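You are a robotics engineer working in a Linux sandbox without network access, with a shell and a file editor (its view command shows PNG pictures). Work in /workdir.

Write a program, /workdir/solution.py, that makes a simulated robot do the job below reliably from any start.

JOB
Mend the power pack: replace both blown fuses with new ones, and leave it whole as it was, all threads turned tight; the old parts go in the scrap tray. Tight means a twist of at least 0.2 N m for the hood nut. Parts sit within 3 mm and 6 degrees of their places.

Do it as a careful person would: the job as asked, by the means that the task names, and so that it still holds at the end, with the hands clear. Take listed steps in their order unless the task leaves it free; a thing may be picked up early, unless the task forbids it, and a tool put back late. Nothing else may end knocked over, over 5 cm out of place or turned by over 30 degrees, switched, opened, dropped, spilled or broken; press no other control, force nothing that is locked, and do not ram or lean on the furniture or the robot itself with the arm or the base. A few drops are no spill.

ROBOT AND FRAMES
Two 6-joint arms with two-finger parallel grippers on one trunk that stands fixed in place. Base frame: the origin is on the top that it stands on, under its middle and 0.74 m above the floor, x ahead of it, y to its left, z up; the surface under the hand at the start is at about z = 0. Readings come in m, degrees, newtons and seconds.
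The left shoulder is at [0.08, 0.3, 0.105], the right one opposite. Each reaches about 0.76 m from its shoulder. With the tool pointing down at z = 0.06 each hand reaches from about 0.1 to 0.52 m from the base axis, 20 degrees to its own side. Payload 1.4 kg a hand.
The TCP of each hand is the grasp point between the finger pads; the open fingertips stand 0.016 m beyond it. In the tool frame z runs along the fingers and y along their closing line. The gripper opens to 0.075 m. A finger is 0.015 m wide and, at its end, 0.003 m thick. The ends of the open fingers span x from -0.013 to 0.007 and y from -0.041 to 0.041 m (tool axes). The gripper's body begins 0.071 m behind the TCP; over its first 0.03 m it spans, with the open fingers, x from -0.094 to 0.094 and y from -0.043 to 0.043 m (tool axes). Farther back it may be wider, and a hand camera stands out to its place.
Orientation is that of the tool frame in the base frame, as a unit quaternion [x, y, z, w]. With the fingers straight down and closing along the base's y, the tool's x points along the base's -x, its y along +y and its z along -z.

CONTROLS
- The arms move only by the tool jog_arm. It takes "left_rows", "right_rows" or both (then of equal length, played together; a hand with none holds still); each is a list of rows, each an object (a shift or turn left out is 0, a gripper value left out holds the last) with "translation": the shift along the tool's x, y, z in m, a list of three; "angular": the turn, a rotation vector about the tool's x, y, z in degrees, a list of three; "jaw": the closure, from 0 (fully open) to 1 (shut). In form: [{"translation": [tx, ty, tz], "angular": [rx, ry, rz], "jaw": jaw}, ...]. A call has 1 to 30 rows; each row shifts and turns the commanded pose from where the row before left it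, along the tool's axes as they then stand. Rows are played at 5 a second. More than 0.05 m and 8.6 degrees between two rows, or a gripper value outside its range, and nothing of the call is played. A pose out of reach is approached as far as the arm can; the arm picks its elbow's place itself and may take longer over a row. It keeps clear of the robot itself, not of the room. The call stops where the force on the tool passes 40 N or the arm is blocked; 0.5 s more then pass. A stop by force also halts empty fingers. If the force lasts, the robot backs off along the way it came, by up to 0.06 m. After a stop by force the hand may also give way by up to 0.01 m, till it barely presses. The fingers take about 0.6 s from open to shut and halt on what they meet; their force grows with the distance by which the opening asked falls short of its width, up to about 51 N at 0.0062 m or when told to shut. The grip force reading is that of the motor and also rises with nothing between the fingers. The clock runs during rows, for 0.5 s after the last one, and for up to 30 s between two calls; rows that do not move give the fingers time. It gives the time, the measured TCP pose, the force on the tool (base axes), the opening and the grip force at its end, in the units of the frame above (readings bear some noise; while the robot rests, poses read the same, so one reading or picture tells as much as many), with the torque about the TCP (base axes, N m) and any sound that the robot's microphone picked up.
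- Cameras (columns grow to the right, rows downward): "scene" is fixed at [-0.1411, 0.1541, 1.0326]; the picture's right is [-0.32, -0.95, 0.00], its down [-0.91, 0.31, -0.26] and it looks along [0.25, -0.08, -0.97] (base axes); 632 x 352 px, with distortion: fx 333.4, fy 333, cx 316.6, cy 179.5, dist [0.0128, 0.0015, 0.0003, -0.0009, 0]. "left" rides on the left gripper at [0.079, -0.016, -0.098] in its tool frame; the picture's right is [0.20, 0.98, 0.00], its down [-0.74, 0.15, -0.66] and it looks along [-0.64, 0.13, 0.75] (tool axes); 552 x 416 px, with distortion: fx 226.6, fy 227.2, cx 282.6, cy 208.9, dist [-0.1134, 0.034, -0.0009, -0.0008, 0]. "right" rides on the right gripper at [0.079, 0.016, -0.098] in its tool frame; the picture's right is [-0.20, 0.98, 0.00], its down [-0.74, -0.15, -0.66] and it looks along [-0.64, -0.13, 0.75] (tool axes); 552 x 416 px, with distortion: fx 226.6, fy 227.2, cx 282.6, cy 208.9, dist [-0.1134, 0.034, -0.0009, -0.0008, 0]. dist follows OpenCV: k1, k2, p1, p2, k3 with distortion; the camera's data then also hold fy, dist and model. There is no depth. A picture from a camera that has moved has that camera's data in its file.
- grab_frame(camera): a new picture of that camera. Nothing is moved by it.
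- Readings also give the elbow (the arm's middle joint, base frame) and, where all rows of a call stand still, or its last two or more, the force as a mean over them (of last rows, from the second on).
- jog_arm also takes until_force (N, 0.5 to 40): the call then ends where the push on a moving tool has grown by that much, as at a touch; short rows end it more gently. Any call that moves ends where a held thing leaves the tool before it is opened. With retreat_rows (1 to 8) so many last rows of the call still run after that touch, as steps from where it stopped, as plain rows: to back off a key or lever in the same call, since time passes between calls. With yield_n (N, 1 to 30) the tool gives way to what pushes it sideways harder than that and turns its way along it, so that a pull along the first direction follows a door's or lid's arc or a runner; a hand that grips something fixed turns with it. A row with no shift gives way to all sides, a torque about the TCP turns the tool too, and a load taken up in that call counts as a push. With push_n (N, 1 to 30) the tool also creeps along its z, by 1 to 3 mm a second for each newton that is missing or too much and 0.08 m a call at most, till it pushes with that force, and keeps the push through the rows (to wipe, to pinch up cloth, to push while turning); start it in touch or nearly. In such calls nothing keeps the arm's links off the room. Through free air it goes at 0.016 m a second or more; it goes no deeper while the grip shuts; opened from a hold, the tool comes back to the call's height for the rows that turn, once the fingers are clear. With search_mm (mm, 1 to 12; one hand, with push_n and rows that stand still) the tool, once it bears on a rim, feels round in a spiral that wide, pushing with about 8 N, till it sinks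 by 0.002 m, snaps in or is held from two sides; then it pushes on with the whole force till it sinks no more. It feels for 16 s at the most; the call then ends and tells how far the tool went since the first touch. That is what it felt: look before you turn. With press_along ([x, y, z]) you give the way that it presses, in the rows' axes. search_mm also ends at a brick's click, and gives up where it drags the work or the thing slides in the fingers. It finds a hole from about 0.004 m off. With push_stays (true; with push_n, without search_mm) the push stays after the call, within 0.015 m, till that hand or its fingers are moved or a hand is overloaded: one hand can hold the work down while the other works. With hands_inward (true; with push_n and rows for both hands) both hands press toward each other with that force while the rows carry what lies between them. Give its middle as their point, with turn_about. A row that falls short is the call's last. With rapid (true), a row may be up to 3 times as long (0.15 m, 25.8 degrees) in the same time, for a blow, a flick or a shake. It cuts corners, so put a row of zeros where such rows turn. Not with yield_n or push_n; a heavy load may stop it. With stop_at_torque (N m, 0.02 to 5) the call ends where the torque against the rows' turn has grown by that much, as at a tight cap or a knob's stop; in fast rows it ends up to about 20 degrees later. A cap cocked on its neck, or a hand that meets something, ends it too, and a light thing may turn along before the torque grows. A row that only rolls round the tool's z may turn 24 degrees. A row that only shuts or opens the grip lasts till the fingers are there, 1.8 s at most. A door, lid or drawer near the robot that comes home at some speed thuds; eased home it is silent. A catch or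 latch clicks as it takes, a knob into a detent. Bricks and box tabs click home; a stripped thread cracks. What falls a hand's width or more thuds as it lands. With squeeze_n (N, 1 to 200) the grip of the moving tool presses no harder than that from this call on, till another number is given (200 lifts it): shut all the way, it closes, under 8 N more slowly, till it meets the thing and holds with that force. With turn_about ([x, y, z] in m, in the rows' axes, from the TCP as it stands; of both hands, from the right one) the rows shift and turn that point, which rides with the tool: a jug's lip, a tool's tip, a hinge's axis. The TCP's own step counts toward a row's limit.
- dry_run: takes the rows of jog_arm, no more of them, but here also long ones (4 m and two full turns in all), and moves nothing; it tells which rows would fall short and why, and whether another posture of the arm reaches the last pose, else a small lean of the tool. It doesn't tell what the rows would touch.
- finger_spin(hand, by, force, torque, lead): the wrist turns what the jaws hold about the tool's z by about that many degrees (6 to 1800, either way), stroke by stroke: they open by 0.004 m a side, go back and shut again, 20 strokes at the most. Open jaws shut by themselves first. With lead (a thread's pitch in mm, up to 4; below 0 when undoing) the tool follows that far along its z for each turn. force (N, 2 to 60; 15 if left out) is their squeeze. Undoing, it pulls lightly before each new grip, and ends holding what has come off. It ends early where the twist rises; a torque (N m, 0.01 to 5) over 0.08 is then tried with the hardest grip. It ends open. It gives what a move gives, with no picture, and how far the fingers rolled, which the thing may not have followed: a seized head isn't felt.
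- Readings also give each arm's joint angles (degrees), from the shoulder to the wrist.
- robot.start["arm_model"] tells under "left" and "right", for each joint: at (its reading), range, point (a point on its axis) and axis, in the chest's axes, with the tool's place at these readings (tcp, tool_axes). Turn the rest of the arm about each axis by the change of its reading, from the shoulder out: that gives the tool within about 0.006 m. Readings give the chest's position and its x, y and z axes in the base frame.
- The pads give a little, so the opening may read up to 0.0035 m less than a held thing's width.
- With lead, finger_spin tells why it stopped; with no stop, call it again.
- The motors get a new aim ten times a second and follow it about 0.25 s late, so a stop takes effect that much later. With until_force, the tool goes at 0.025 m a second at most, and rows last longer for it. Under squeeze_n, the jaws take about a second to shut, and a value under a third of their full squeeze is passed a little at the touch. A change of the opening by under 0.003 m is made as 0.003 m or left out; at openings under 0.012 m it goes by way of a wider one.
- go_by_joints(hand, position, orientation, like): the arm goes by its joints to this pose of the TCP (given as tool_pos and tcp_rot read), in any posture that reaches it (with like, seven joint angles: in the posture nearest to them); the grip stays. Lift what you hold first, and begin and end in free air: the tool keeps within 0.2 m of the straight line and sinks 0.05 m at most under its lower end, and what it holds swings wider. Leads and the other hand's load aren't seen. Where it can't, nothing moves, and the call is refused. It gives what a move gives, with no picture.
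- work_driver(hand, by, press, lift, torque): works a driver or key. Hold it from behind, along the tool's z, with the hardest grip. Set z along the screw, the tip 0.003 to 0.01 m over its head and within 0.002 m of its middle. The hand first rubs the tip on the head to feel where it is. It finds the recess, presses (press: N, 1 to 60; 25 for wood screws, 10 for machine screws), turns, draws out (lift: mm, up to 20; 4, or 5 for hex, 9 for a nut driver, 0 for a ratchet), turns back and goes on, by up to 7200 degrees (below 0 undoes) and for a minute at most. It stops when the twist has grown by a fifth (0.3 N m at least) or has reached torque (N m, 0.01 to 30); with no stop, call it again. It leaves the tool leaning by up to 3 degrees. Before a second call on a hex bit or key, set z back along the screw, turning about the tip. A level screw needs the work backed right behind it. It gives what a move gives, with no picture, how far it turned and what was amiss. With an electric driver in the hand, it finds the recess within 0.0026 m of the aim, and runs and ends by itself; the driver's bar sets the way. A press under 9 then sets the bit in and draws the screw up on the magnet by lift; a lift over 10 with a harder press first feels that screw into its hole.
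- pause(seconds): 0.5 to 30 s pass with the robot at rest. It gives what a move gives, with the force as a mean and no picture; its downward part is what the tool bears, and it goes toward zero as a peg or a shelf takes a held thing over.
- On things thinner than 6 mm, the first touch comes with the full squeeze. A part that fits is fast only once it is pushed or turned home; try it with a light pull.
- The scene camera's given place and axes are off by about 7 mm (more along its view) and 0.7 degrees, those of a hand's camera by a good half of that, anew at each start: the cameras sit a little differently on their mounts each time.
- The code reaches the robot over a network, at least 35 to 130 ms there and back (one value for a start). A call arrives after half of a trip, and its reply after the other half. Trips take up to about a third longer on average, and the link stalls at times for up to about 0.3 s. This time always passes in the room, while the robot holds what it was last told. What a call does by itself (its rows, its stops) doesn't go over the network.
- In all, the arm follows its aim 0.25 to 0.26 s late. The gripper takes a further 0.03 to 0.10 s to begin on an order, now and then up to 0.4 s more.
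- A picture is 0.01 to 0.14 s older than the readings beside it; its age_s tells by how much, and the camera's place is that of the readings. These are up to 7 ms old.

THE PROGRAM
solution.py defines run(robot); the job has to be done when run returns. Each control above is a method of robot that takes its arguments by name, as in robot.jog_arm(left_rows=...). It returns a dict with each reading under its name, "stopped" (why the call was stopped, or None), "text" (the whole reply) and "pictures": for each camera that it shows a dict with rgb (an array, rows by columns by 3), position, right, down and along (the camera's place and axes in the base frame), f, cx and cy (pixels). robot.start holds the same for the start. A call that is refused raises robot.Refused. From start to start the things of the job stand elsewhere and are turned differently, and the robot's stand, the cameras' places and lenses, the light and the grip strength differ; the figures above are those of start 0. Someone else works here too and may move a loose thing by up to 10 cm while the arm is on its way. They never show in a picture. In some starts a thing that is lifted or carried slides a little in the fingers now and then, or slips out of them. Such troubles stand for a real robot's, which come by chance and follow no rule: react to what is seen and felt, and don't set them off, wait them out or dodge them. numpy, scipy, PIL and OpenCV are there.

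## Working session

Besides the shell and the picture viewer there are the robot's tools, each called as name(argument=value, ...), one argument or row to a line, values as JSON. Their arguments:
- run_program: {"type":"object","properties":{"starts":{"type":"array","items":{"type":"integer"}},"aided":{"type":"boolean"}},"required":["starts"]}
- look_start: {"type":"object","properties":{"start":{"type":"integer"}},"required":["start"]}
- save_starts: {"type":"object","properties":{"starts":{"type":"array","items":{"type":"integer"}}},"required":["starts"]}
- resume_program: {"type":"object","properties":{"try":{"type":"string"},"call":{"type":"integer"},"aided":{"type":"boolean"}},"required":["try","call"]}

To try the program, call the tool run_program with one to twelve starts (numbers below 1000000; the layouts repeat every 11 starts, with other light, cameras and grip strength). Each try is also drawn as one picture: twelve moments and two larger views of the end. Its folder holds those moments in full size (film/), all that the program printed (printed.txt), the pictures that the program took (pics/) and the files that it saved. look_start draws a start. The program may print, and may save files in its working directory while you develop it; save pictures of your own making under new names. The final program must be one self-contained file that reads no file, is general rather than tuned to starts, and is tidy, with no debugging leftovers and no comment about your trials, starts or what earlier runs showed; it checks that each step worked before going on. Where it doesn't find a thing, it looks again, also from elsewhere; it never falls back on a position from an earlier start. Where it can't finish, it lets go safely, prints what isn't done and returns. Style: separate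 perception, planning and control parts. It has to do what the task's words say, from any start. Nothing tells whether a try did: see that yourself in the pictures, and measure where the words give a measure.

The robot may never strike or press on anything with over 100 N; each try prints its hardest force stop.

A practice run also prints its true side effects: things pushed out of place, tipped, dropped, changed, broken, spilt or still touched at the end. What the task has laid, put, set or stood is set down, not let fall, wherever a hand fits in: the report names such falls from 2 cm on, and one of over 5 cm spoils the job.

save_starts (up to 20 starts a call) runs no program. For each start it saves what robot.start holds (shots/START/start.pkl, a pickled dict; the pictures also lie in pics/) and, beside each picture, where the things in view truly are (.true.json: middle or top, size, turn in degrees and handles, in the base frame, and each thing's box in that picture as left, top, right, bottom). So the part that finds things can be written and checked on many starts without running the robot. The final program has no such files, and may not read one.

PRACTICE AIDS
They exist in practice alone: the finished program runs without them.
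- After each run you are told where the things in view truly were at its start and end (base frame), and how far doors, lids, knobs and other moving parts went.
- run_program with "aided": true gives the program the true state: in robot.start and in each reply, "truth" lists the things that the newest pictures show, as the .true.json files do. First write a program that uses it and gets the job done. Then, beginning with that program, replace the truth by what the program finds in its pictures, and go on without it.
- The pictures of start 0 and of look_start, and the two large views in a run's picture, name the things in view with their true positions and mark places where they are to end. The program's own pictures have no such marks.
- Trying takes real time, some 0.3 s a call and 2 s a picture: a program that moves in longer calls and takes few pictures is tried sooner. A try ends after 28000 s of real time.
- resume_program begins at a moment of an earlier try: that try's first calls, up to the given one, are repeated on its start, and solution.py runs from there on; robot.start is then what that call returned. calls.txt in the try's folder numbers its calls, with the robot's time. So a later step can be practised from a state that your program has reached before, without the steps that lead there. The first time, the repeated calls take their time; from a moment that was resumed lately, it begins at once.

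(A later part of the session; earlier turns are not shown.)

```bash
cd /workdir; ls -R runs/003_start0; cat runs/003_start0/printed.txt | cut -c1-400; cat runs/003_start0/calls.txt | cut -c1-300
```

```text
runs/003_start0:
calls.txt
film
film.png
pics
printed.txt
solution.py

runs/003_start0/film:
00_0s.png
01_0s.png
02_5s.png
03_5s.png
04_7s.png
05_7s.png
06_13s.png
07_13s.png
08_17s.png
09_17s.png
10_17s.png
11_17s.png

runs/003_start0/pics:
000_left.json
000_left.png
000_right.json
000_right.png
000_scene.json
000_scene.png
003_left.json
003_left.png
006_left.json
006_left.png
008_left.json
008_left.png
009_scene.json
009_scene.png
014_left.json
014_left.png
019_right.json
019_right.png
020_scene.json
020_scene.png
/workdir/runs/003_start0 ['.link', 'solution.py', 'printed.txt', 'pics'] 3.13.15 (main, Aug  5 2026, 12:25:43) [GCC 15.3.0]
['Refused', 'start']
dict_keys(['stopped', 'text', 't', 'left_tool_pos', 'left_tcp_rot', 'left_force', 'left_ft_torque', 'left_grip_width', 'left_grasp_force', 'left_joint angles', 'left_elbow', 'right_tool_pos', 'right_tcp_rot', 'right_force', 'right_ft_torque', 'right_grip_width', 'right_grasp_force', 'right_joint angles', 'right_elbow', 'chest position', 'chest axes', 'truth', 'pictures', 'arm_model'])
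move left [0.3  0.28 0.22] real 1.2212481498718262
  t 1.2 [0.3456, 0.2879, 0.1693] [0.09, 0.996, -0.001, -0.003] F [1.3, -0.4, -0.7] [3.4, 13.8, 0.0, 79.0, 87.5, 89.9, -6.9] None []
t: 1.2
left_tool_pos: [0.3456, 0.2879, 0.1693]
left_tcp_rot: [0.09, 0.996, -0.001, -0.003]
left_force: [1.3, -0.4, -0.7]
left_ft_torque: [0.0, 0.02, 0.05]
left_grip_width: 0.0749
left_grasp_force: 0.2
left_joint angles: [3.4, 13.8, 0.0, 79.0, 87.5, 89.9, -6.9]
left_elbow: [0.1429, 0.2951, 0.3609]
left hand out of reach, approached as far as the arm can: row 3 (row 3: joint 4 at its end (1 is at the shoulder); short by 0.01 m and 1.0 degrees)
right_tool_pos: [0.3979, -0.2994, 0.1218]
right_tcp_rot: [0.003, 1.0, 0.002, -0.013]
right_force: [-0.3, 0.2, 0.0]
right_ft_torque: [-0.01, 0.02, 0.02]
right_grip_width: 0.0749
right_grasp_force: 0.1
right_joint angles: [0.0, 26.2, 0.0, 73.3, 82.0, 89.8, 0.3]
right_elbow: [0.1961, -0.3, 0.342]
left joints allow a turn about the tool's z of: [110.0, -130.0]
chest position: [-0.0, 0.0001, 0.105]
chest axes: [[1.0, 0.0, 0.0], [0.0, 1.0, 0.0], [0.0, 0.0, 1.0]]
dict_keys(['stopped', 'text', 't', 'left_tool_pos', 'left_tcp_rot', 'left_force', 'left_ft_torque', 'left_grip_width', 'left_grasp_force', 'left_joint angles', 'left_elbow', 'left hand out of reach, approached as far as the arm can', 'right_tool_pos', 'right_tcp_rot', 'right_force', 'right_ft_torque', 'right_grip_width', 'right_grasp_force', 'right_joint angles', 'right_elbow', "left joints allow 
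move left [0.2  0.12 0.22] real 1.6222631931304932
  t 3.4 [0.2718, 0.1129, 0.1696] [0.502, 0.865, -0.003, -0.001] F [-2.5, 2.0, -1.8] [43.7, 12.4, 0.0, 80.6, 87.0, 89.6, -16.5] None []
1.199700117111206 taken dict_keys(['stopped', 'text', 'taken', 'truth', 'pictures'])
move left [0.135 0.012 0.2  ] real 1.5652883052825928
  t 5.3 [0.2253, -0.0043, 0.1502] [0.579, 0.816, -0.006, 0.0] F [2.5, -3.9, 2.4] [62.3, 27.4, 0.0, 64.6, 87.7, 89.5, -8.4] None []
move left [0.135 0.012 0.15 ] real 1.5861170291900635
  t 6.4 [0.2255, -0.0046, 0.11] [0.578, 0.816, -0.009, 0.005] F [1.6, -3.4, 5.6] [62.2, 25.5, 0.0, 76.5, 77.0, 89.4, -8.4] None []
t: 8.3
left_tool_pos: [0.2256, -0.0045, 0.1097]
left_tcp_rot: [0.578, 0.816, -0.009, 0.005]
left_force: [0.5, -1.9, 5.7]
left_mean force: [0.6, -1.32, 4.99]
left_ft_torque: [0.02, 0.17, 0.01]
left_grip_width: 0.0749
left_grasp_force: 0.0
left_joint angles: [62.2, 25.6, 0.0, 76.5, 77.0, 89.4, -8.4]
left_elbow: [0.1221, 0.1808, 0.343]
right_tool_pos: [0.3979, -0.2994, 0.1218]
right_tcp_rot: [0.003, 1.0, 0.002, -0.013]
right_force: [0.1, -0.2, 0.5]
right_mean force: [0.06, -0.06, 0.18]
right_ft_torque: [-0.03, 0.01, 0.01]
right_grip_width: 0.0749
right_grasp_force: 0.1
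right_joint angles: [0.0, 26.2, 0.0, 73.3, 82.0, 89.8, 0.3]
right_elbow: [0.1961, -0.3, 0.342]
chest position: [-0.0, 0.0001, 0.105]
chest axes: [[1.0, 0.0, 0.0], [0.0, 1.0, 0.0], [0.0, 0.0, 1.0]]
{'stopped': None, 'text': 'every row is in reach', 'every row is in reach': '', 'truth': [{'name': 'power pack hood', 'centre': [0.135, -0.06, 0.082], 'size': [0.18, 0.12, 0.072], 'yaw': -90.0, 'tilt': 0, 'foot_top_z': [0.046, 0.118]}, {'name': 'new fuse', 'centre': [0.0, 0.119, 0.005], 'size': [0.038, 0.01, 0.01], 'yaw': -70.0, 'tilt': 0, 'foot_top_z': [0.0, 0.01]}, {'name': 'new fuse', 'centre':
move left [0.135 0.012 0.22 ] real 2.002685070037842
  t 9.7 [0.2251, -0.0031, 0.1497] [0.579, 0.816, -0.005, -0.002] F [-1.9, 4.1, -2.8] [62.2, 27.3, 0.0, 64.9, 87.6, 89.4, -8.5] None []
move left [0.25 0.05 0.25] real 1.1493253707885742
  t 10.7 [0.2407, 0.0053, 0.1502] [0.502, 0.865, -0.005, 0.001] F [-0.3, 0.1, -0.3] [58.5, 27.3, 0.0, 64.8, 87.6, 89.6, -1.8] None []
move left [0.2  0.2  0.25] real 1.8935298919677734
  t 12.6 [0.3243, 0.1398, 0.1486] [0.706, 0.708, -0.004, 0.0] F [1.1, -1.3, 0.9] [37.5, 14.0, 0.0, 83.4, 82.7, 89.6, -52.3] None []
move right [ 0.28 -0.26  0.22] real 2.689730405807495
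  t 14.1 [0.3385, -0.2802, 0.1695] [-0.085, 0.996, -0.002, -0.006] F [0.9, -0.5, -0.2] [4.9, 12.6, 0.0, 80.5, 87.5, 90.2, -4.8] None []
move right [ 0.135 -0.132  0.2  ] real 3.7318027019500732
  t 16.5 [0.2154, -0.1285, 0.1528] [-0.574, 0.819, 0.0, 0.0] F [0.5, -1.9, -1.0] [51.3, 0.3, 0.0, 97.9, 81.7, 90.0, -18.7] None []
1 1.2 s jog_arm
2 3.4 s jog_arm
3 3.5 s grab_frame
4 5.3 s jog_arm
5 5.4 s grab_frame
6 6.4 s jog_arm
7 6.5 s grab_frame
8 6.7 s grab_frame
9 8.3 s pause
10 8.4 s dry_run
11 9.7 s jog_arm
12 10.7 s jog_arm
13 10.8 s grab_frame
14 12.6 s jog_arm
15 14.1 s jog_arm
16 16.5 s jog_arm
17 16.6 s grab_frame
18 16.7 s grab_frame
```

View /workdir/runs/003_start0/film.png

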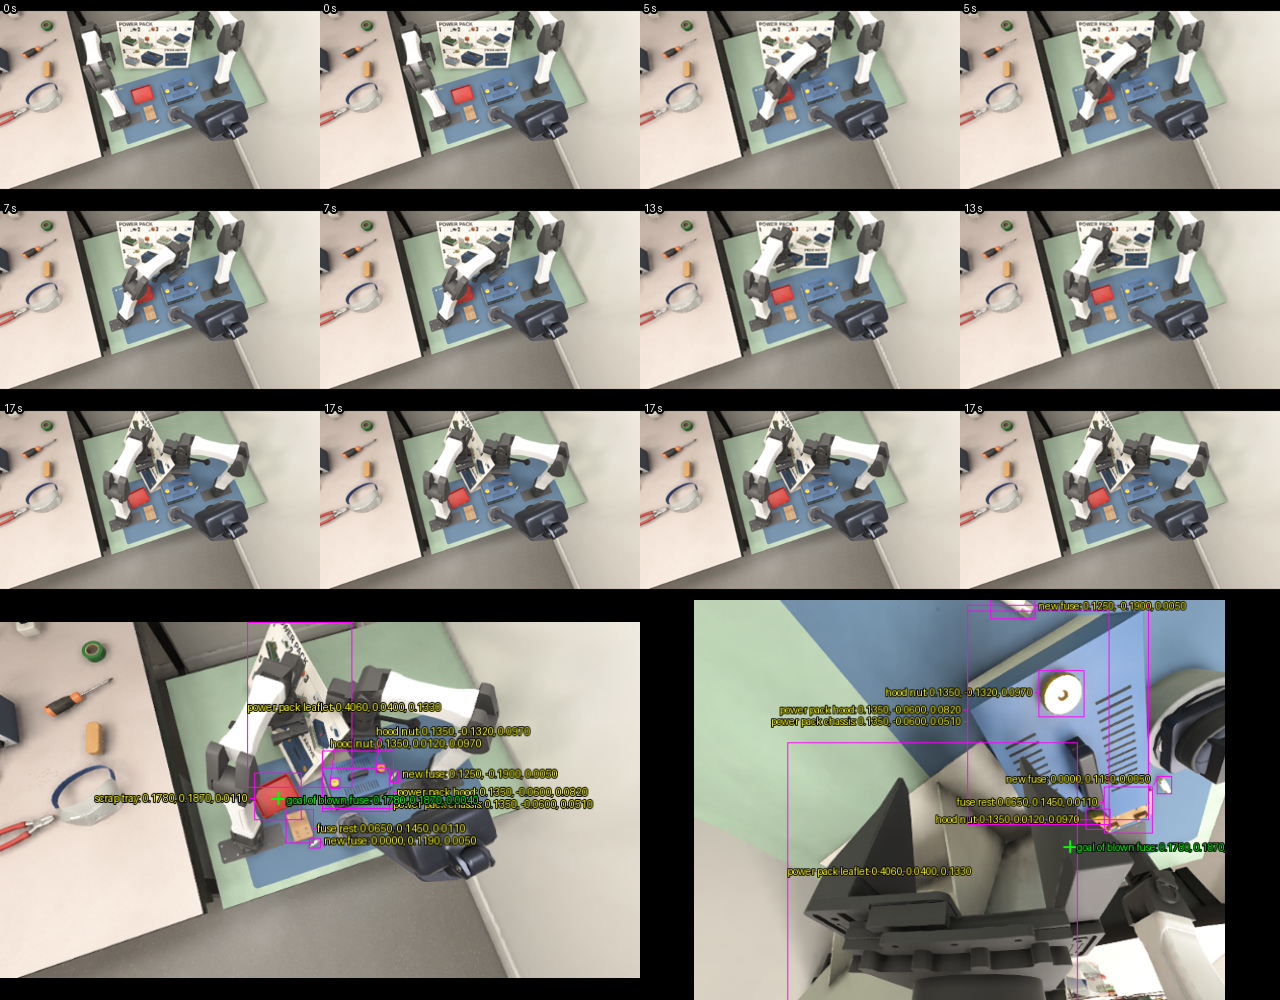

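```bash
cd /workdir; cat > tile.py <<'EOF'
import sys,cv2,numpy as np
def tile(ims,out,cols=2,scale=1.0,labels=None):
    ims=[cv2.imread(i) if isinstance(i,str) else i for i in ims]
    ims=[cv2.resize(i,None,fx=scale,fy=scale,interpolation=cv2.INTER_CUBIC if scale>1 else cv2.INTER_AREA) for i in ims]
    H=max(i.shape[0] for i in ims);W=max(i.shape[1] for i in ims)
    rows=(len(ims)+cols-1)//cols
    o=np.zeros((rows*H,cols*W,3),np.uint8)
    for k,i in enumerate(ims):
        if labels: cv2.putText(i,labels[k],(4,16),0,0.5,(0,0,255),1,cv2.LINE_AA)
        o[k//cols*H:k//cols*H+i.shape[0],k%cols*W:k%cols*W+i.shape[1]]=i
    cv2.imwrite(out,o)
if __name__=='__main__':
    out,cols,scale=sys.argv[1],int(sys.argv[2]),float(sys.argv[3])
    tile(sys.argv[4:],out,cols,scale,[s.split('/')[-1][:-4] for s in sys.argv[4:]])
EOF
cd runs/003_start0/pics; python3 /workdir/tile.py /workdir/tmp/a.png 2 1.6 003_left.png 006_left.png 008_left.png 019_right.png; cat 008_left.json
```

```text
{"position": [0.1848, 0.0663, 0.2071], "right": [0.8558, 0.5172, -0.0109], "down": [0.3911, -0.6332, 0.668], "along": [0.3386, -0.5759, -0.7442], "f": 226.6, "cx": 282.6, "cy": 208.9, "fy": 227.2, "dist": [-0.1134, 0.034, -0.0009, -0.0008, 0], "model": "radial", "age_s": 0.027}
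```

View /workdir/tmp/a.png

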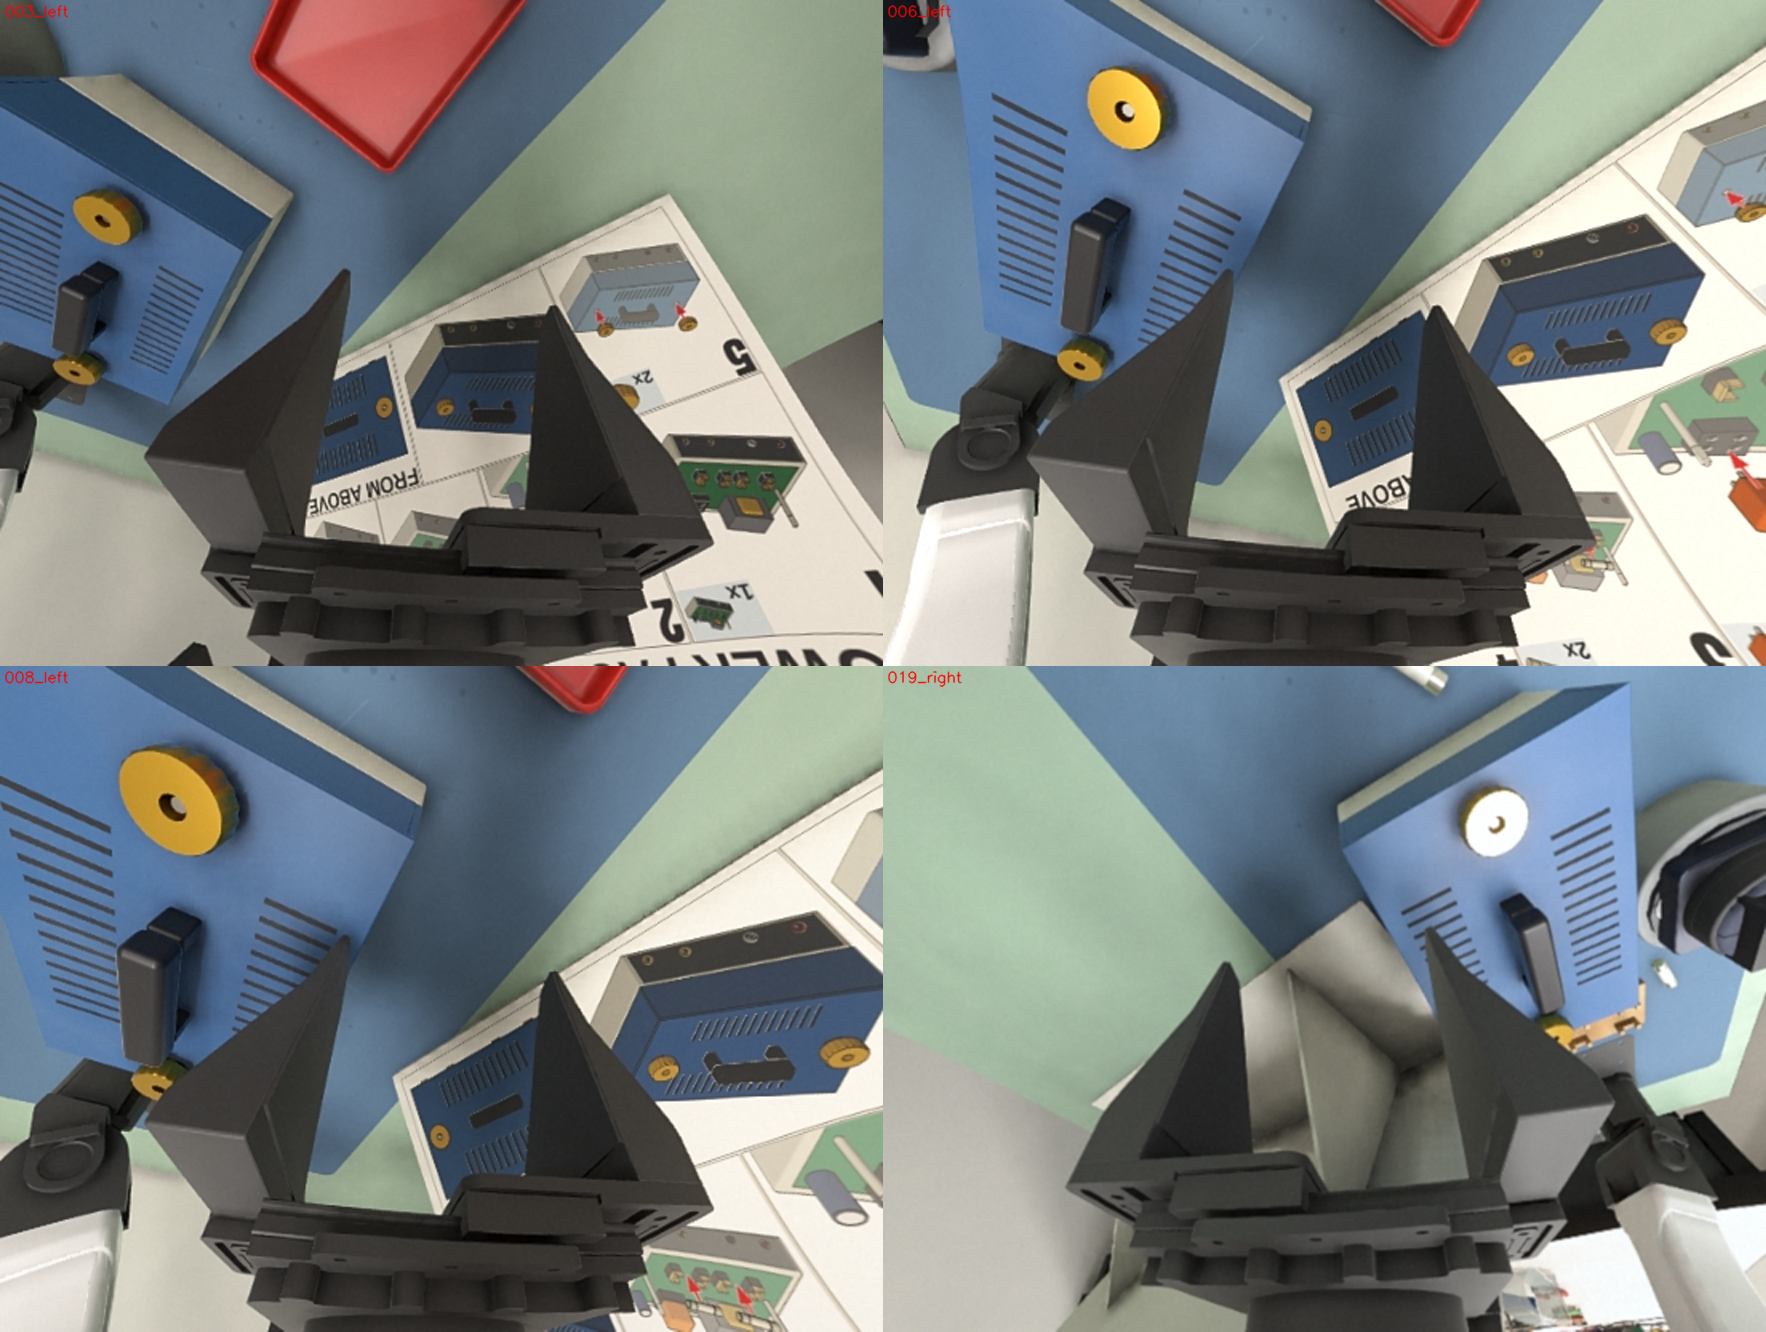

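```bash
cd /workdir; python3 -c "
import cv2
from tile import tile
a=cv2.imread('shots/3/pics/000_scene.png')[40:260,0:240]
b=cv2.imread('shots/6/pics/000_scene.png')[0:220,60:300]
c=cv2.imread('shots/6/pics/000_scene.png')[0:220,290:530]
d=cv2.imread('shots/6/pics/000_scene.png')[150:330,190:430]
tile([a,b,c,d],'tmp/a.png',2,3.7)
"
```

```text
(no output)
```

View /workdir/tmp/a.png

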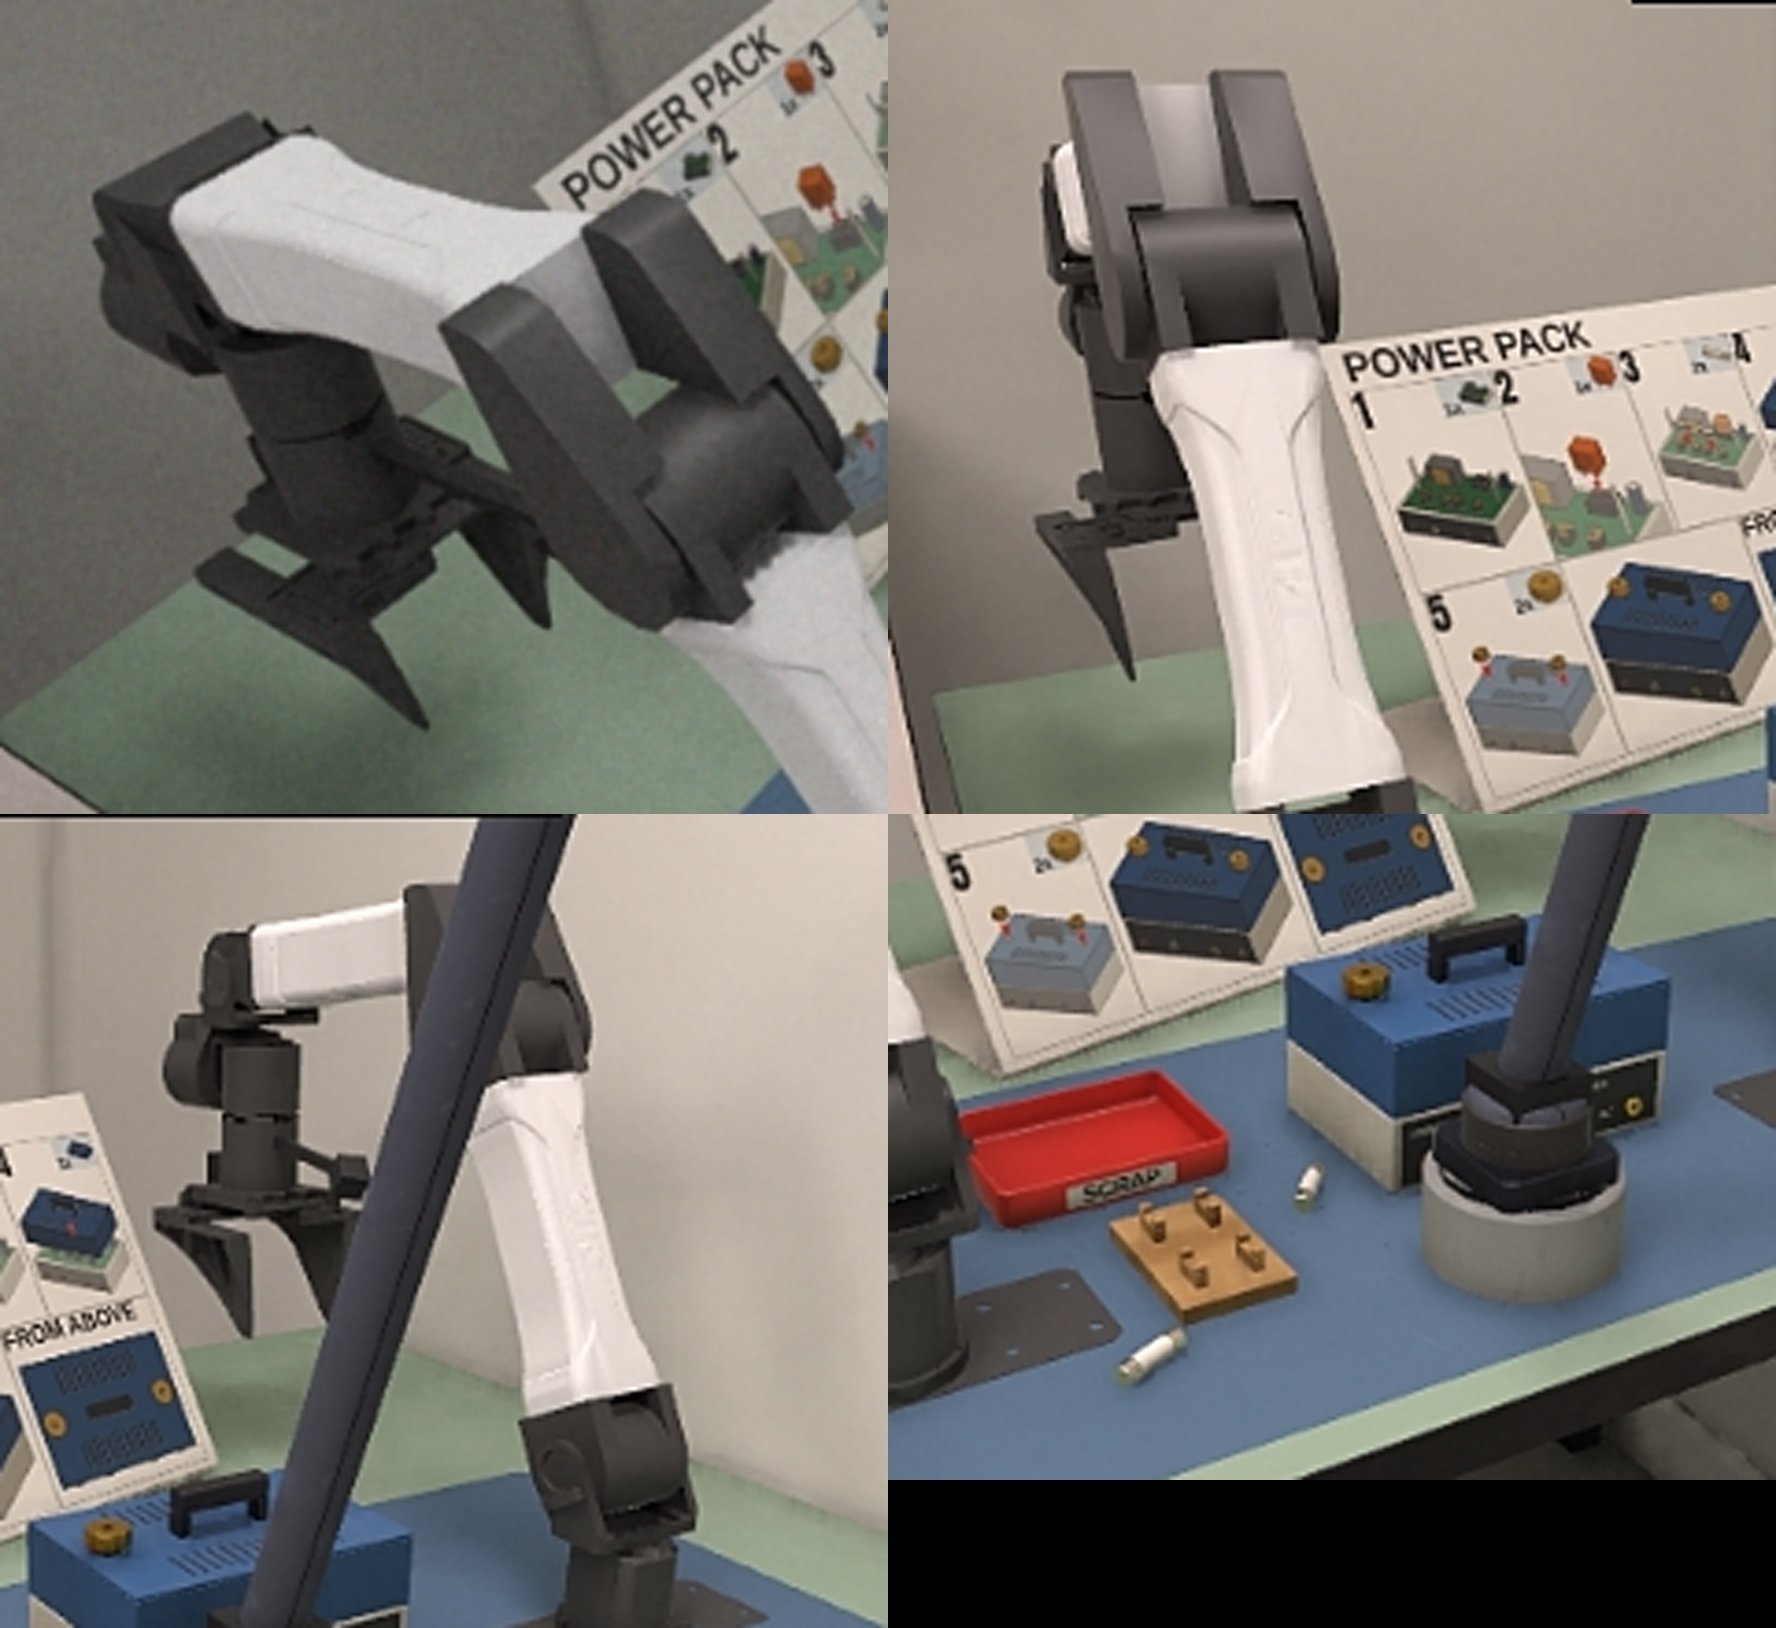

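```bash
cd /workdir; cat > tmp/k.py <<'EOF'
import pickle,numpy as np
from scipy.spatial.transform import Rotation as Rot
np.set_printoptions(precision=4,suppress=True,linewidth=150)
for i in range(11):
    s=pickle.load(open(f'shots/{i}/start.pkl','rb'))
    for h in ('left','right'):
        m=s['arm_model'][h]
        q0=np.array([0,0,0,90,90,90,0.])
        R=np.eye(3);t=np.zeros(3);P=[];A=[]
        for j in range(7):
            a=np.array(m['axis'][j]);p=np.array(m['point'][j])
            if j==2: continue
            a/=np.linalg.norm(a)
            P.append(R@p+t);A.append(R@a)
            Rj=Rot.from_rotvec(a*np.radians(q0[j]-m['at'][j])).as_matrix()
            t=t+R@(p-Rj@p);R=R@Rj
        if i<2: print(np.array(P),np.array(A))
        print(i,h,R@m['tcp']+t,(R@np.array(m['tool_axes']).T).ravel(),s['chest position'],np.array(s['chest axes']).ravel()[[1,2,5]])
        pic=s['pictures'][h]
        Rt=Rot.from_quat(s[h+'_tcp_rot']).as_matrix()
        print('      cam',Rt.T@(pic['position']-s[h+'_tool_pos']),Rt.T@pic['right'],Rt.T@pic['along'],pic['f'],pic['fy'],pic['cx'],pic['cy'],pic['dist'],pic['rgb'].shape)
    p=s['pictures']['scene'];print('   scene',p['f'],p['cx'],p['cy'],p['dist'],p['rgb'].shape)
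EOF
python3 tmp/k.py
```

```text
[[ 0.06    0.3    -0.0409]
 [ 0.08    0.2999 -0.    ]
 [ 0.08    0.3     0.264 ]
 [ 0.325   0.3     0.324 ]
 [ 0.3645  0.3     0.25  ]
 [ 0.325   0.3     0.2147]] [[ 0.      0.     -1.    ]
 [-0.      1.      0.    ]
 [-0.      1.      0.    ]
 [-0.      1.      0.    ]
 [ 1.      0.     -0.0001]
 [ 0.     -0.      1.    ]]
0 left [0.281  0.3    0.0837] [-1.      0.0001 -0.     -0.      1.      0.      0.     -0.     -1.    ] [-0.0, 0.0001, 0.105] [0. 0. 0.]
      cam [ 0.0779 -0.0162 -0.0988] [ 0.2042  0.979  -0.0019] [-0.6423  0.1354  0.7545] 226.6 227.2 282.6 208.9 [-0.1134  0.034  -0.0009 -0.0008  0.    ] (416, 552, 3)
[[ 0.06   -0.3    -0.0409]
 [ 0.08   -0.3     0.    ]
 [ 0.08   -0.3     0.2641]
 [ 0.325  -0.3     0.3241]
 [ 0.3645 -0.3     0.2501]
 [ 0.325  -0.3     0.2147]] [[ 0.      0.      1.    ]
 [ 0.      1.      0.    ]
 [ 0.      1.     -0.    ]
 [ 0.      1.     -0.    ]
 [-1.      0.     -0.0002]
 [ 0.0002  0.0001 -1.    ]]
0 right [ 0.281  -0.3     0.0838] [-1.      0.      0.0002  0.      1.      0.0001 -0.0002  0.0001 -1.    ] [-0.0, 0.0001, 0.105] [0. 0. 0.]
      cam [ 0.0787  0.0165 -0.0975] [-0.2024  0.9793 -0.0009] [-0.6438 -0.1323  0.7536] 226.6 227.2 282.6 208.9 [-0.1134  0.034  -0.0009 -0.0008  0.    ] (416, 552, 3)
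   scene 333.4 316.6 179.5 [ 0.0128  0.0015  0.0003 -0.0009  0.    ] (352, 632, 3)
[[ 0.06    0.3    -0.0409]
 [ 0.08    0.2999  0.    ]
 [ 0.08    0.3     0.264 ]
 [ 0.3251  0.3     0.3241]
 [ 0.3646  0.3     0.25  ]
 [ 0.325   0.3     0.2147]] [[ 0.      0.     -1.    ]
 [-0.0001  1.      0.    ]
 [-0.0001  1.      0.    ]
 [-0.0001  1.      0.    ]
 [ 1.      0.0001 -0.    ]
 [ 0.0001 -0.0001  1.    ]]
1 left [0.281  0.3001 0.0837] [-1.     -0.0001 -0.0001 -0.      1.      0.0001  0.0001  0.0001 -1.    ] [-0.0002, -0.0002, 0.105] [0. 0. 0.]
      cam [ 0.0788 -0.0157 -0.0989] [ 0.2045  0.9788 -0.0009] [-0.6429  0.135   0.7539] 226.6 227.2 282.6 208.9 [-0.1134  0.034  -0.0009 -0.0008  0.    ] (416, 552, 3)
[[ 0.06   -0.3    -0.0409]
 [ 0.08   -0.3     0.    ]
 [ 0.08   -0.2999  0.264 ]
 [ 0.325  -0.2999  0.324 ]
 [ 0.3645 -0.3     0.25  ]
 [ 0.325  -0.3     0.2147]] [[ 0.      0.      1.    ]
 [-0.      1.      0.    ]
 [-0.      1.      0.    ]
 [-0.      1.     -0.    ]
 [-1.     -0.      0.0002]
 [-0.0001  0.0001 -1.    ]]
1 right [ 0.2809 -0.3     0.0837] [-1.     -0.     -0.0001  0.      1.      0.0001  0.0002  0.0001 -1.    ] [-0.0002, -0.0002, 0.105] [0. 0. 0.]
      cam [ 0.0786  0.0164 -0.0971] [-0.2003  0.9798  0.0006] [-0.6439 -0.1322  0.7536] 226.6 227.2 282.6 208.9 [-0.1134  0.034  -0.0009 -0.0008  0.    ] (416, 552, 3)
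   scene 385.8 316.6 179.5 [ 0.0128  0.0015  0.0003 -0.0009  0.    ] (352, 632, 3)
2 left [0.281  0.3    0.0838] [-1.     -0.      0.0002  0.      1.      0.0001 -0.0002  0.0001 -1.    ] [0.0, 0.0, 0.1051] [0. 0. 0.]
      cam [ 0.0791 -0.017  -0.0988] [0.2038 0.979  0.0005] [-0.6439  0.1336  0.7533] 226.6 227.2 282.6 208.9 [-0.1134  0.034  -0.0009 -0.0008  0.    ] (416, 552, 3)
2 right [ 0.281  -0.3     0.0838] [-1.      0.     -0.     -0.      1.      0.0001  0.      0.     -1.    ] [0.0, 0.0, 0.1051] [0. 0. 0.]
      cam [ 0.0789  0.0157 -0.0971] [-0.2029  0.9792 -0.0008] [-0.6431 -0.1326  0.7542] 226.6 227.2 282.6 208.9 [-0.1134  0.034  -0.0009 -0.0008  0.    ] (416, 552, 3)
   scene 426.5 316.6 179.5 [ 0.0128  0.0015  0.0003 -0.0009  0.    ] (352, 632, 3)
3 left [0.281  0.3    0.0837] [-1.      0.0001  0.0001  0.      1.      0.     -0.0001  0.0001 -1.    ] [0.0, -0.0001, 0.105] [0. 0. 0.]
      cam [ 0.0792 -0.0161 -0.0986] [ 0.2031  0.9792 -0.0014] [-0.6451  0.1348  0.7521] 226.6 227.2 282.6 208.9 [-0.1134  0.034  -0.0009 -0.0008  0.    ] (416, 552, 3)
3 right [ 0.2811 -0.3     0.0837] [-1.     -0.      0.      0.0001  1.      0.     -0.      0.0001 -1.    ] [0.0, -0.0001, 0.105] [0. 0. 0.]
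      cam [ 0.0788  0.0165 -0.0971] [-0.2026  0.9793 -0.0018] [-0.6459 -0.1322  0.7519] 226.6 227.2 282.6 208.9 [-0.1134  0.034  -0.0009 -0.0008  0.    ] (416, 552, 3)
   scene 452.4 316.6 179.5 [ 0.0128  0.0015  0.0003 -0.0009  0.    ] (352, 632, 3)
4 left [0.281  0.3    0.0837] [-1.     -0.0001  0.0001 -0.0001  1.      0.0001 -0.0001  0.0001 -1.    ] [0.0002, -0.0001, 0.1051] [0. 0. 0.]
      cam [ 0.0788 -0.0157 -0.0987] [ 0.2005  0.9797 -0.0012] [-0.644   0.1327  0.7535] 226.6 227.2 282.6 208.9 [-0.1134  0.034  -0.0009 -0.0008  0.    ] (416, 552, 3)
4 right [ 0.281  -0.3     0.0837] [-1.      0.      0.0001  0.      1.      0.0001 -0.0001  0.0001 -1.    ] [0.0002, -0.0001, 0.1051] [0. 0. 0.]
      cam [ 0.0787  0.0164 -0.0974] [-0.205   0.9788 -0.0007] [-0.6424 -0.134   0.7546] 226.6 227.2 282.6 208.9 [-0.1134  0.034  -0.0009 -0.0008  0.    ] (416, 552, 3)
   scene 473.8 316.6 179.5 [ 0.0128  0.0015  0.0003 -0.0009  0.    ] (352, 632, 3)
5 left [0.2809 0.2999 0.0838] [-1.0001  0.0001 -0.0001  0.0001  1.     -0.      0.0001 -0.     -1.    ] [0.0001, -0.0001, 0.1051] [0. 0. 0.]
      cam [ 0.0783 -0.0168 -0.0988] [0.2029 0.9792 0.0001] [-0.6445  0.1334  0.7529] 226.6 227.2 282.6 208.9 [-0.1134  0.034  -0.0009 -0.0008  0.    ] (416, 552, 3)
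5 right [ 0.281  -0.3     0.0838] [-1.     -0.      0.      0.      1.      0.0001 -0.      0.0001 -1.    ] [0.0001, -0.0001, 0.1051] [0. 0. 0.]
      cam [ 0.0784  0.0162 -0.0976] [-0.2032  0.9791 -0.0003] [-0.6445 -0.1334  0.753 ] 226.6 227.2 282.6 208.9 [-0.1134  0.034  -0.0009 -0.0008  0.    ] (416, 552, 3)
   scene 473.8 316.6 179.5 [ 0.0128  0.0015  0.0003 -0.0009  0.    ] (352, 632, 3)
6 left [0.281  0.2999 0.0837] [-1.     -0.0001 -0.0002 -0.0001  1.     -0.0001  0.0002 -0.0001 -1.    ] [-0.0, 0.0, 0.1049] [0. 0. 0.]
      cam [ 0.0787 -0.0158 -0.0986] [0.2033 0.9791 0.0001] [-0.6435  0.1335  0.7537] 226.6 227.2 282.6 208.9 [-0.1134  0.034  -0.0009 -0.0008  0.    ] (416, 552, 3)
6 right [ 0.2809 -0.3     0.0837] [-1.     -0.     -0.0001 -0.      1.      0.      0.0001  0.0001 -1.    ] [-0.0, 0.0, 0.1049] [0. 0. 0.]
      cam [ 0.0785  0.0164 -0.0975] [-0.2014  0.9795  0.0007] [-0.644  -0.133   0.7534] 226.6 227.2 282.6 208.9 [-0.1134  0.034  -0.0009 -0.0008  0.    ] (416, 552, 3)
   scene 473.8 316.6 179.5 [ 0.0128  0.0015  0.0003 -0.0009  0.    ] (352, 632, 3)
7 left [0.281  0.3    0.0838] [-1.     -0.     -0.     -0.0001  1.      0.      0.      0.     -1.    ] [0.0001, -0.0, 0.1048] [0. 0. 0.]
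      cam [ 0.0782 -0.0165 -0.0986] [0.2027 0.9792 0.003 ] [-0.6447  0.1312  0.7532] 226.6 227.2 282.6 208.9 [-0.1134  0.034  -0.0009 -0.0008  0.    ] (416, 552, 3)
7 right [ 0.2811 -0.3     0.0837] [-1.     -0.      0.     -0.0001  1.     -0.     -0.     -0.     -1.    ] [0.0001, -0.0, 0.1048] [0. 0. 0.]
      cam [ 0.0785  0.016  -0.0973] [-0.203   0.9792  0.003 ] [-0.6438 -0.1359  0.753 ] 226.6 227.2 282.6 208.9 [-0.1134  0.034  -0.0009 -0.0008  0.    ] (416, 552, 3)
   scene 473.8 316.6 179.5 [ 0.0128  0.0015  0.0003 -0.0009  0.    ] (352, 632, 3)
8 left [0.281  0.3    0.0838] [-1.      0.      0.0001  0.0001  1.     -0.     -0.0001  0.     -1.    ] [0.0002, 0.0001, 0.105] [0. 0. 0.]
      cam [ 0.0792 -0.0166 -0.0993] [ 0.2037  0.979  -0.0009] [-0.642   0.1342  0.7549] 226.6 227.2 282.6 208.9 [-0.1134  0.034  -0.0009 -0.0008  0.    ] (416, 552, 3)
8 right [ 0.281  -0.3     0.0837] [-1.     -0.0001  0.0001 -0.0001  1.      0.0001 -0.      0.0001 -1.    ] [0.0002, 0.0001, 0.105] [0. 0. 0.]
      cam [ 0.0789  0.0165 -0.0974] [-0.2033  0.9791  0.0017] [-0.6417 -0.1345  0.7552] 226.6 227.2 282.6 208.9 [-0.1134  0.034  -0.0009 -0.0008  0.    ] (416, 552, 3)
   scene 473.8 316.6 179.5 [ 0.0128  0.0015  0.0003 -0.0009  0.    ] (352, 632, 3)
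9 left [0.281  0.3    0.0837] [-1.      0.      0.0001 -0.      1.     -0.     -0.0001 -0.     -1.    ] [0.0, 0.0, 0.1051] [0. 0. 0.]
      cam [ 0.0797 -0.0167 -0.0981] [0.2042 0.9789 0.0001] [-0.6433  0.1341  0.7538] 226.6 227.2 282.6 208.9 [-0.1134  0.034  -0.0009 -0.0008  0.    ] (416, 552, 3)
9 right [ 0.281  -0.3     0.0838] [-1.      0.0002 -0.      0.0002  1.      0.      0.      0.0001 -1.    ] [0.0, 0.0, 0.1051] [0. 0. 0.]
      cam [ 0.0787  0.0158 -0.0974] [-0.2019  0.9794  0.0007] [-0.6427 -0.133   0.7545] 226.6 227.2 282.6 208.9 [-0.1134  0.034  -0.0009 -0.0008  0.    ] (416, 552, 3)
   scene 473.8 316.6 179.5 [ 0.0128  0.0015  0.0003 -0.0009  0.    ] (352, 632, 3)
10 left [0.281  0.3    0.0837] [-1.      0.0001 -0.0003  0.0002  1.      0.0001  0.0003  0.0001 -1.    ] [-0.0001, -0.0, 0.105] [0. 0. 0.]
      cam [ 0.0781 -0.0165 -0.099 ] [ 0.2032  0.9792 -0.0001] [-0.6437  0.1337  0.7536] 226.6 227.2 282.6 208.9 [-0.1134  0.034  -0.0009 -0.0008  0.    ] (416, 552, 3)
10 right [ 0.281  -0.3     0.0837] [-1.      0.0001 -0.      0.      1.     -0.0001 -0.0001 -0.0001 -1.    ] [-0.0001, -0.0, 0.105] [0. 0. 0.]
      cam [ 0.0784  0.0164 -0.0972] [-0.2037  0.979  -0.0007] [-0.6447 -0.1335  0.7526] 226.6 227.2 282.6 208.9 [-0.1134  0.034  -0.0009 -0.0008  0.    ] (416, 552, 3)
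   scene 412.1 316.6 179.5 [ 0.0128  0.0015  0.0003 -0.0009  0.    ] (352, 632, 3)
```

```bash
mkdir -p /workdir/dev; cd /workdir/dev; cat > kin.py <<'EOF'
import numpy as np
from scipy.spatial.transform import Rotation as Rot
np.set_printoptions(precision=4,suppress=True,linewidth=170)
def rx(a):
    c,s=np.cos(a),np.sin(a);return np.array([[1,0,0],[0,c,-s],[0,s,c]])
def ry(a):
    c,s=np.cos(a),np.sin(a);return np.array([[c,0,s],[0,1,0],[-s,0,c]])
def rz(a):
    c,s=np.cos(a),np.sin(a);return np.array([[c,-s,0],[s,c,0],[0,0,1]])
R0=np.diag([-1.,1,-1])
SIDE={'left':1,'right':-1}
LIM=np.array([[-148,173],[-88,118],[2,175],[-88,88],[2,178],[-118,118.]])
TCP=np.array([0.044,0,0.1663])
def T(R,p):
    M=np.eye(4);M[:3,:3]=R;M[:3,3]=p;return M
def inv(M):
    return T(M[:3,:3].T,-M[:3,:3].T@M[:3,3])
def down(yaw,lean=0,side=0):
    return rz(np.radians(yaw))@ry(-np.radians(lean))@rx(np.radians(side))@R0
def chain(h,q):
    s=SIDE[h];a=np.radians(q)
    B=rz(-s*a[0]);th=a[1]+a[2]+a[3]-np.pi
    p0=np.array([0.06,0.3*s,0.105])
    p1=p0+B@[0.02,0,0]
    p2=p1+B@ry(a[1])@[0,0,0.264]
    p3=p2+B@ry(a[1]+a[2]-np.pi/2)@[0.245,0,0.06]
    R4=B@ry(th)
    W=p3+R4@[0,0,-0.074]
    R5=R4@rx(s*(a[4]-np.pi/2))
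    R=R5@rz(s*a[5])@R0
    pts=[p0,p1,p2,p3,W,W]
    ax=[np.array([0,0,-s]),B[:,1],B[:,1],B[:,1],s*R4[:,0],s*R5[:,2]]
    return T(R,W+R@TCP),np.array(pts),np.array(ax)
def fk(h,q): return chain(h,q)[0]
def ik(h,M):
    s=SIDE[h];R=M[:3,:3]
    W=M[:3,3]-R@TCP-[0.06,0.3*s,0.105]
    phi=np.arctan2(W[1],W[0])
    N=rz(-phi)@R@R0
    th=np.arctan2(N[0,2],N[2,2]);be=-np.arcsin(np.clip(N[1,2],-1,1));ga=np.arctan2(N[1,0],N[1,1])
    r=np.hypot(W[0],W[1])-0.02+0.074*np.sin(th);z=W[2]+0.074*np.cos(th)
    L1,L2=0.264,np.hypot(0.245,0.06);d=np.hypot(r,z)
    c=(d*d-L1*L1-L2*L2)/(2*L1*L2)
    if abs(c)>1: return None
    e=np.arccos(c)
    a2=np.arctan2(r,z)-np.arctan2(L2*np.sin(e),L1+L2*c)
    a3=e+np.arctan2(0.06,0.245)
    return np.degrees([-s*phi,a2,a3,th+np.pi-a2-a3,s*be+np.pi/2,s*ga])
def margin(q):
    return -99 if q is None else min((q-LIM[:,0]).min(),(LIM[:,1]-q).min())
def read_pose(r,h): return T(Rot.from_quat(r[h+'_tcp_rot']).as_matrix(),r[h+'_tool_pos'])
def read_q(r,h): return np.delete(np.array(r[h+'_joint angles'],float),2)
def rotvec(R): return Rot.from_matrix(R).as_rotvec()
def expm(v): return Rot.from_rotvec(v).as_matrix()
if __name__=='__main__':
    import pickle
    for i in range(4):
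        s=pickle.load(open(f'../shots/{i}/start.pkl','rb'))
        for h in SIDE:
            M=read_pose(s,h);q=read_q(s,h)
            print(fk(h,q)[:3,3]-M[:3,3],np.degrees(rotvec(fk(h,q)[:3,:3].T@M[:3,:3])),ik(h,M)-q)
    for h in SIDE:
        q=np.array([30,10,100,60,70,40.]);print(ik(h,fk(h,q)))
EOF
python3 kin.py
cat > arm.py <<'EOF'
from kin import *
import pickle,time
class Arm:
    def __init__(s,robot,h):
        s.robot=robot;s.h=h;s.take(robot.start);s.cmd=s.M.copy();s.n=0
    def take(s,r):
        s.r=r;s.M=read_pose(r,s.h);s.q=read_q(r,s.h);s.F=np.array(r[s.h+'_force']);s.w=r[s.h+'_grip_width'];return r
    def note(s,tag=''):
        r=s.r
        extra=[l for l in r['text'].split('\n') if not any(l.startswith(k) for k in ('t:','left_','right_','chest','left joints','right joints'))]
        print(f"[{r['t']:.1f}] {tag} {s.h[0]} p",s.M[:3,3],'cmd-p',np.round((s.cmd[:3,3]-s.M[:3,3])*1e3,1),np.round(np.degrees(rotvec(s.cmd[:3,:3]@s.M[:3,:3].T)),1),'q',s.q,'F',s.F,'T',r[s.h+'_ft_torque'],'w',s.w,r[s.h+'_grasp_force'],r['stopped'] or '',extra or '',flush=True)
    def play(s,poses,jaw=None,tag='',**kw):
        for k in range(0,len(poses),30):
            rows=[];c=s.cmd
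            for P in poses[k:k+30]:
                D=inv(c)@P;row={'translation':D[:3,3].tolist(),'angular':np.degrees(rotvec(D[:3,:3])).tolist()}
                if jaw is not None: row['jaw']=jaw
                rows.append(row);c=P
            s.take(s.robot.jog_arm(**{s.h+'_rows':rows},**kw));s.cmd=c;s.note(tag)
        return s.r
    def line(s,M,step=0.02,ang=7,**kw):
        A=s.cmd;rv=rotvec(A[:3,:3].T@M[:3,:3]);d=M[:3,3]-A[:3,3]
        n=int(max(1,np.ceil(np.linalg.norm(d)/step-1e-6),np.ceil(np.degrees(np.linalg.norm(rv))/ang)))
        return s.play([T(A[:3,:3]@expm(rv*t),A[:3,3]+d*t) for t in np.arange(1,n+1)/n],**kw)
    def shift(s,d,**kw):
        M=s.cmd.copy();M[:3,3]+=d;return s.line(M,**kw)
    def joints(s,*qs,**kw):
        q0=ik(s.h,s.cmd);P=[]
        for q in qs:
            q=ik(s.h,q) if np.shape(q)==(4,4) else np.array(q,float)
            assert margin(q)>0.5,q
            n=1
            while True:
                Ps=[fk(s.h,q0+(q-q0)*t) for t in np.arange(n+1)/n]
                if all(np.linalg.norm(a[:3,3]-b[:3,3])<0.035 and np.linalg.norm(rotvec(a[:3,:3].T@b[:3,:3]))<np.radians(8) for a,b in zip(Ps,Ps[1:])): break
                n+=1
            P+=Ps[1:];q0=q
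        return s.play(P,**kw)
    def jaw(s,w,**kw):
        return s.play([s.cmd],jaw=float(np.clip(1-w/0.075,0,1)),**kw)
    def snap(s,name,cam=None):
        g=s.robot.grab_frame(camera=cam or s.h);pic=g['pictures'][cam or s.h]
        pickle.dump({'pic':pic,'r':{k:v for k,v in s.r.items() if k!='pictures'},'truth':g.get('truth'),'h':s.h,'cmd':s.cmd},open(f'{name}.pkl','wb'))
        return pic
EOF
cat > ../solution.py <<'EOF'
import sys; sys.path.insert(0,'/workdir/dev')
from arm import *
def run(robot):
    L=Arm(robot,'left');R=Arm(robot,'right')
    L.play([L.cmd]);L.play([L.cmd])
    L.joints(T(down(0),[0.24,0.3,0.15]),T(down(-75),[0.135,0.05,0.15]))
    L.play([L.cmd]);L.play([L.cmd])
    for ax in range(3):
        for sg in (1,-1):
            for k in range(5):
                d=np.zeros(3);d[ax]=sg*0.001
                L.shift(d,tag=f'{ax}{sg}')
    k=0
    for yaw,p,lean in [(-75,[0.135,0.012,0.15],0),(-75,[0.135,0.012,0.125],0),(-90,[0.135,0.0,0.155],0),(-90,[0.135,-0.06,0.135],0),(-45,[0.16,-0.03,0.145],0),(0,[0.17,-0.02,0.15],0),(-120,[0.135,0.0,0.14],0),(-75,[0.135,-0.02,0.2],15),(-75,[0.135,0.04,0.14],-10),(-75,[0.135,0.012,0.15],0)]:
        M=T(down(yaw,lean),p);print(ik('left',M))
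        if margin(ik('left',M))<1: continue
        L.joints(M);L.snap(f'L{k}');k+=1
    for w in (0.05,0.03,0.012,0):
        L.jaw(w);L.snap(f'L{k}');k+=1
    L.jaw(0.075)
    L.joints(T(down(0),[0.24,0.3,0.15]))
    R.joints(T(down(0),[0.22,-0.3,0.15]),T(down(70),[0.135,-0.132,0.15]))
    k=0
    for yaw,p,lean in [(70,[0.135,-0.132,0.15],0),(70,[0.135,-0.132,0.125],0),(90,[0.135,-0.06,0.16],0),(90,[0.135,-0.06,0.135],0),(45,[0.16,-0.06,0.15],0),(0,[0.17,-0.06,0.15],0),(120,[0.135,-0.06,0.15],0),(75,[0.135,0.012,0.14],0),(75,[0.135,-0.04,0.22],15),(75,[0.135,-0.1,0.14],-10),(70,[0.135,-0.132,0.15],0)]:
        M=T(down(yaw,lean),p);print(ik('right',M))
        if margin(ik('right',M))<1: continue
        R.joints(M);R.snap(f'R{k}');k+=1
    for w in (0.05,0.03,0.012,0):
        R.jaw(w);R.snap(f'R{k}');k+=1
EOF
```

```text
[-0.0001 -0.0001  0.0006] [ 0.0382 -0.0409  0.0028] [-0.0371 -0.0238  0.1531 -0.1703 -0.0371 -0.0397]
[-0.0001  0.     -0.0002] [-0.0337 -0.0109  0.0407] [-0.0207  0.0118 -0.0758  0.0529 -0.0331  0.02  ]
[-0.0003 -0.0003 -0.0003] [ 0.0389 -0.1409  0.0032] [-0.0672 -0.0588 -0.0017 -0.0804 -0.0365 -0.0698]
[ 0.0001  0.0003 -0.0001] [ 0.0097 -0.017   0.0414] [-0.0616  0.0026 -0.0203 -0.0015 -0.0008 -0.02  ]
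[0.0003 0.0001 0.0001] [0.0197 0.1454 0.1009] [ 0.0223  0.0838 -0.0814  0.1429 -0.021  -0.079 ]
[ 0.0003  0.0001 -0.0001] [0.0743 0.088  0.0132] [ 0.0237  0.02   -0.0254  0.094   0.0729  0.0366]
[ 0.0001 -0.0003  0.0004] [ 0.0207  0.1453 -0.0137] [-0.0506  0.1214 -0.0522  0.0761 -0.0207 -0.0373]
[ 0.0001  0.0001 -0.0002] [-0.038   0.0737 -0.0318] [-0.0291  0.048  -0.0878  0.1134 -0.0377 -0.0612]
[ 30.  10. 100.  60.  70.  40.]
[ 30.  10. 100.  60.  70.  40.]
```

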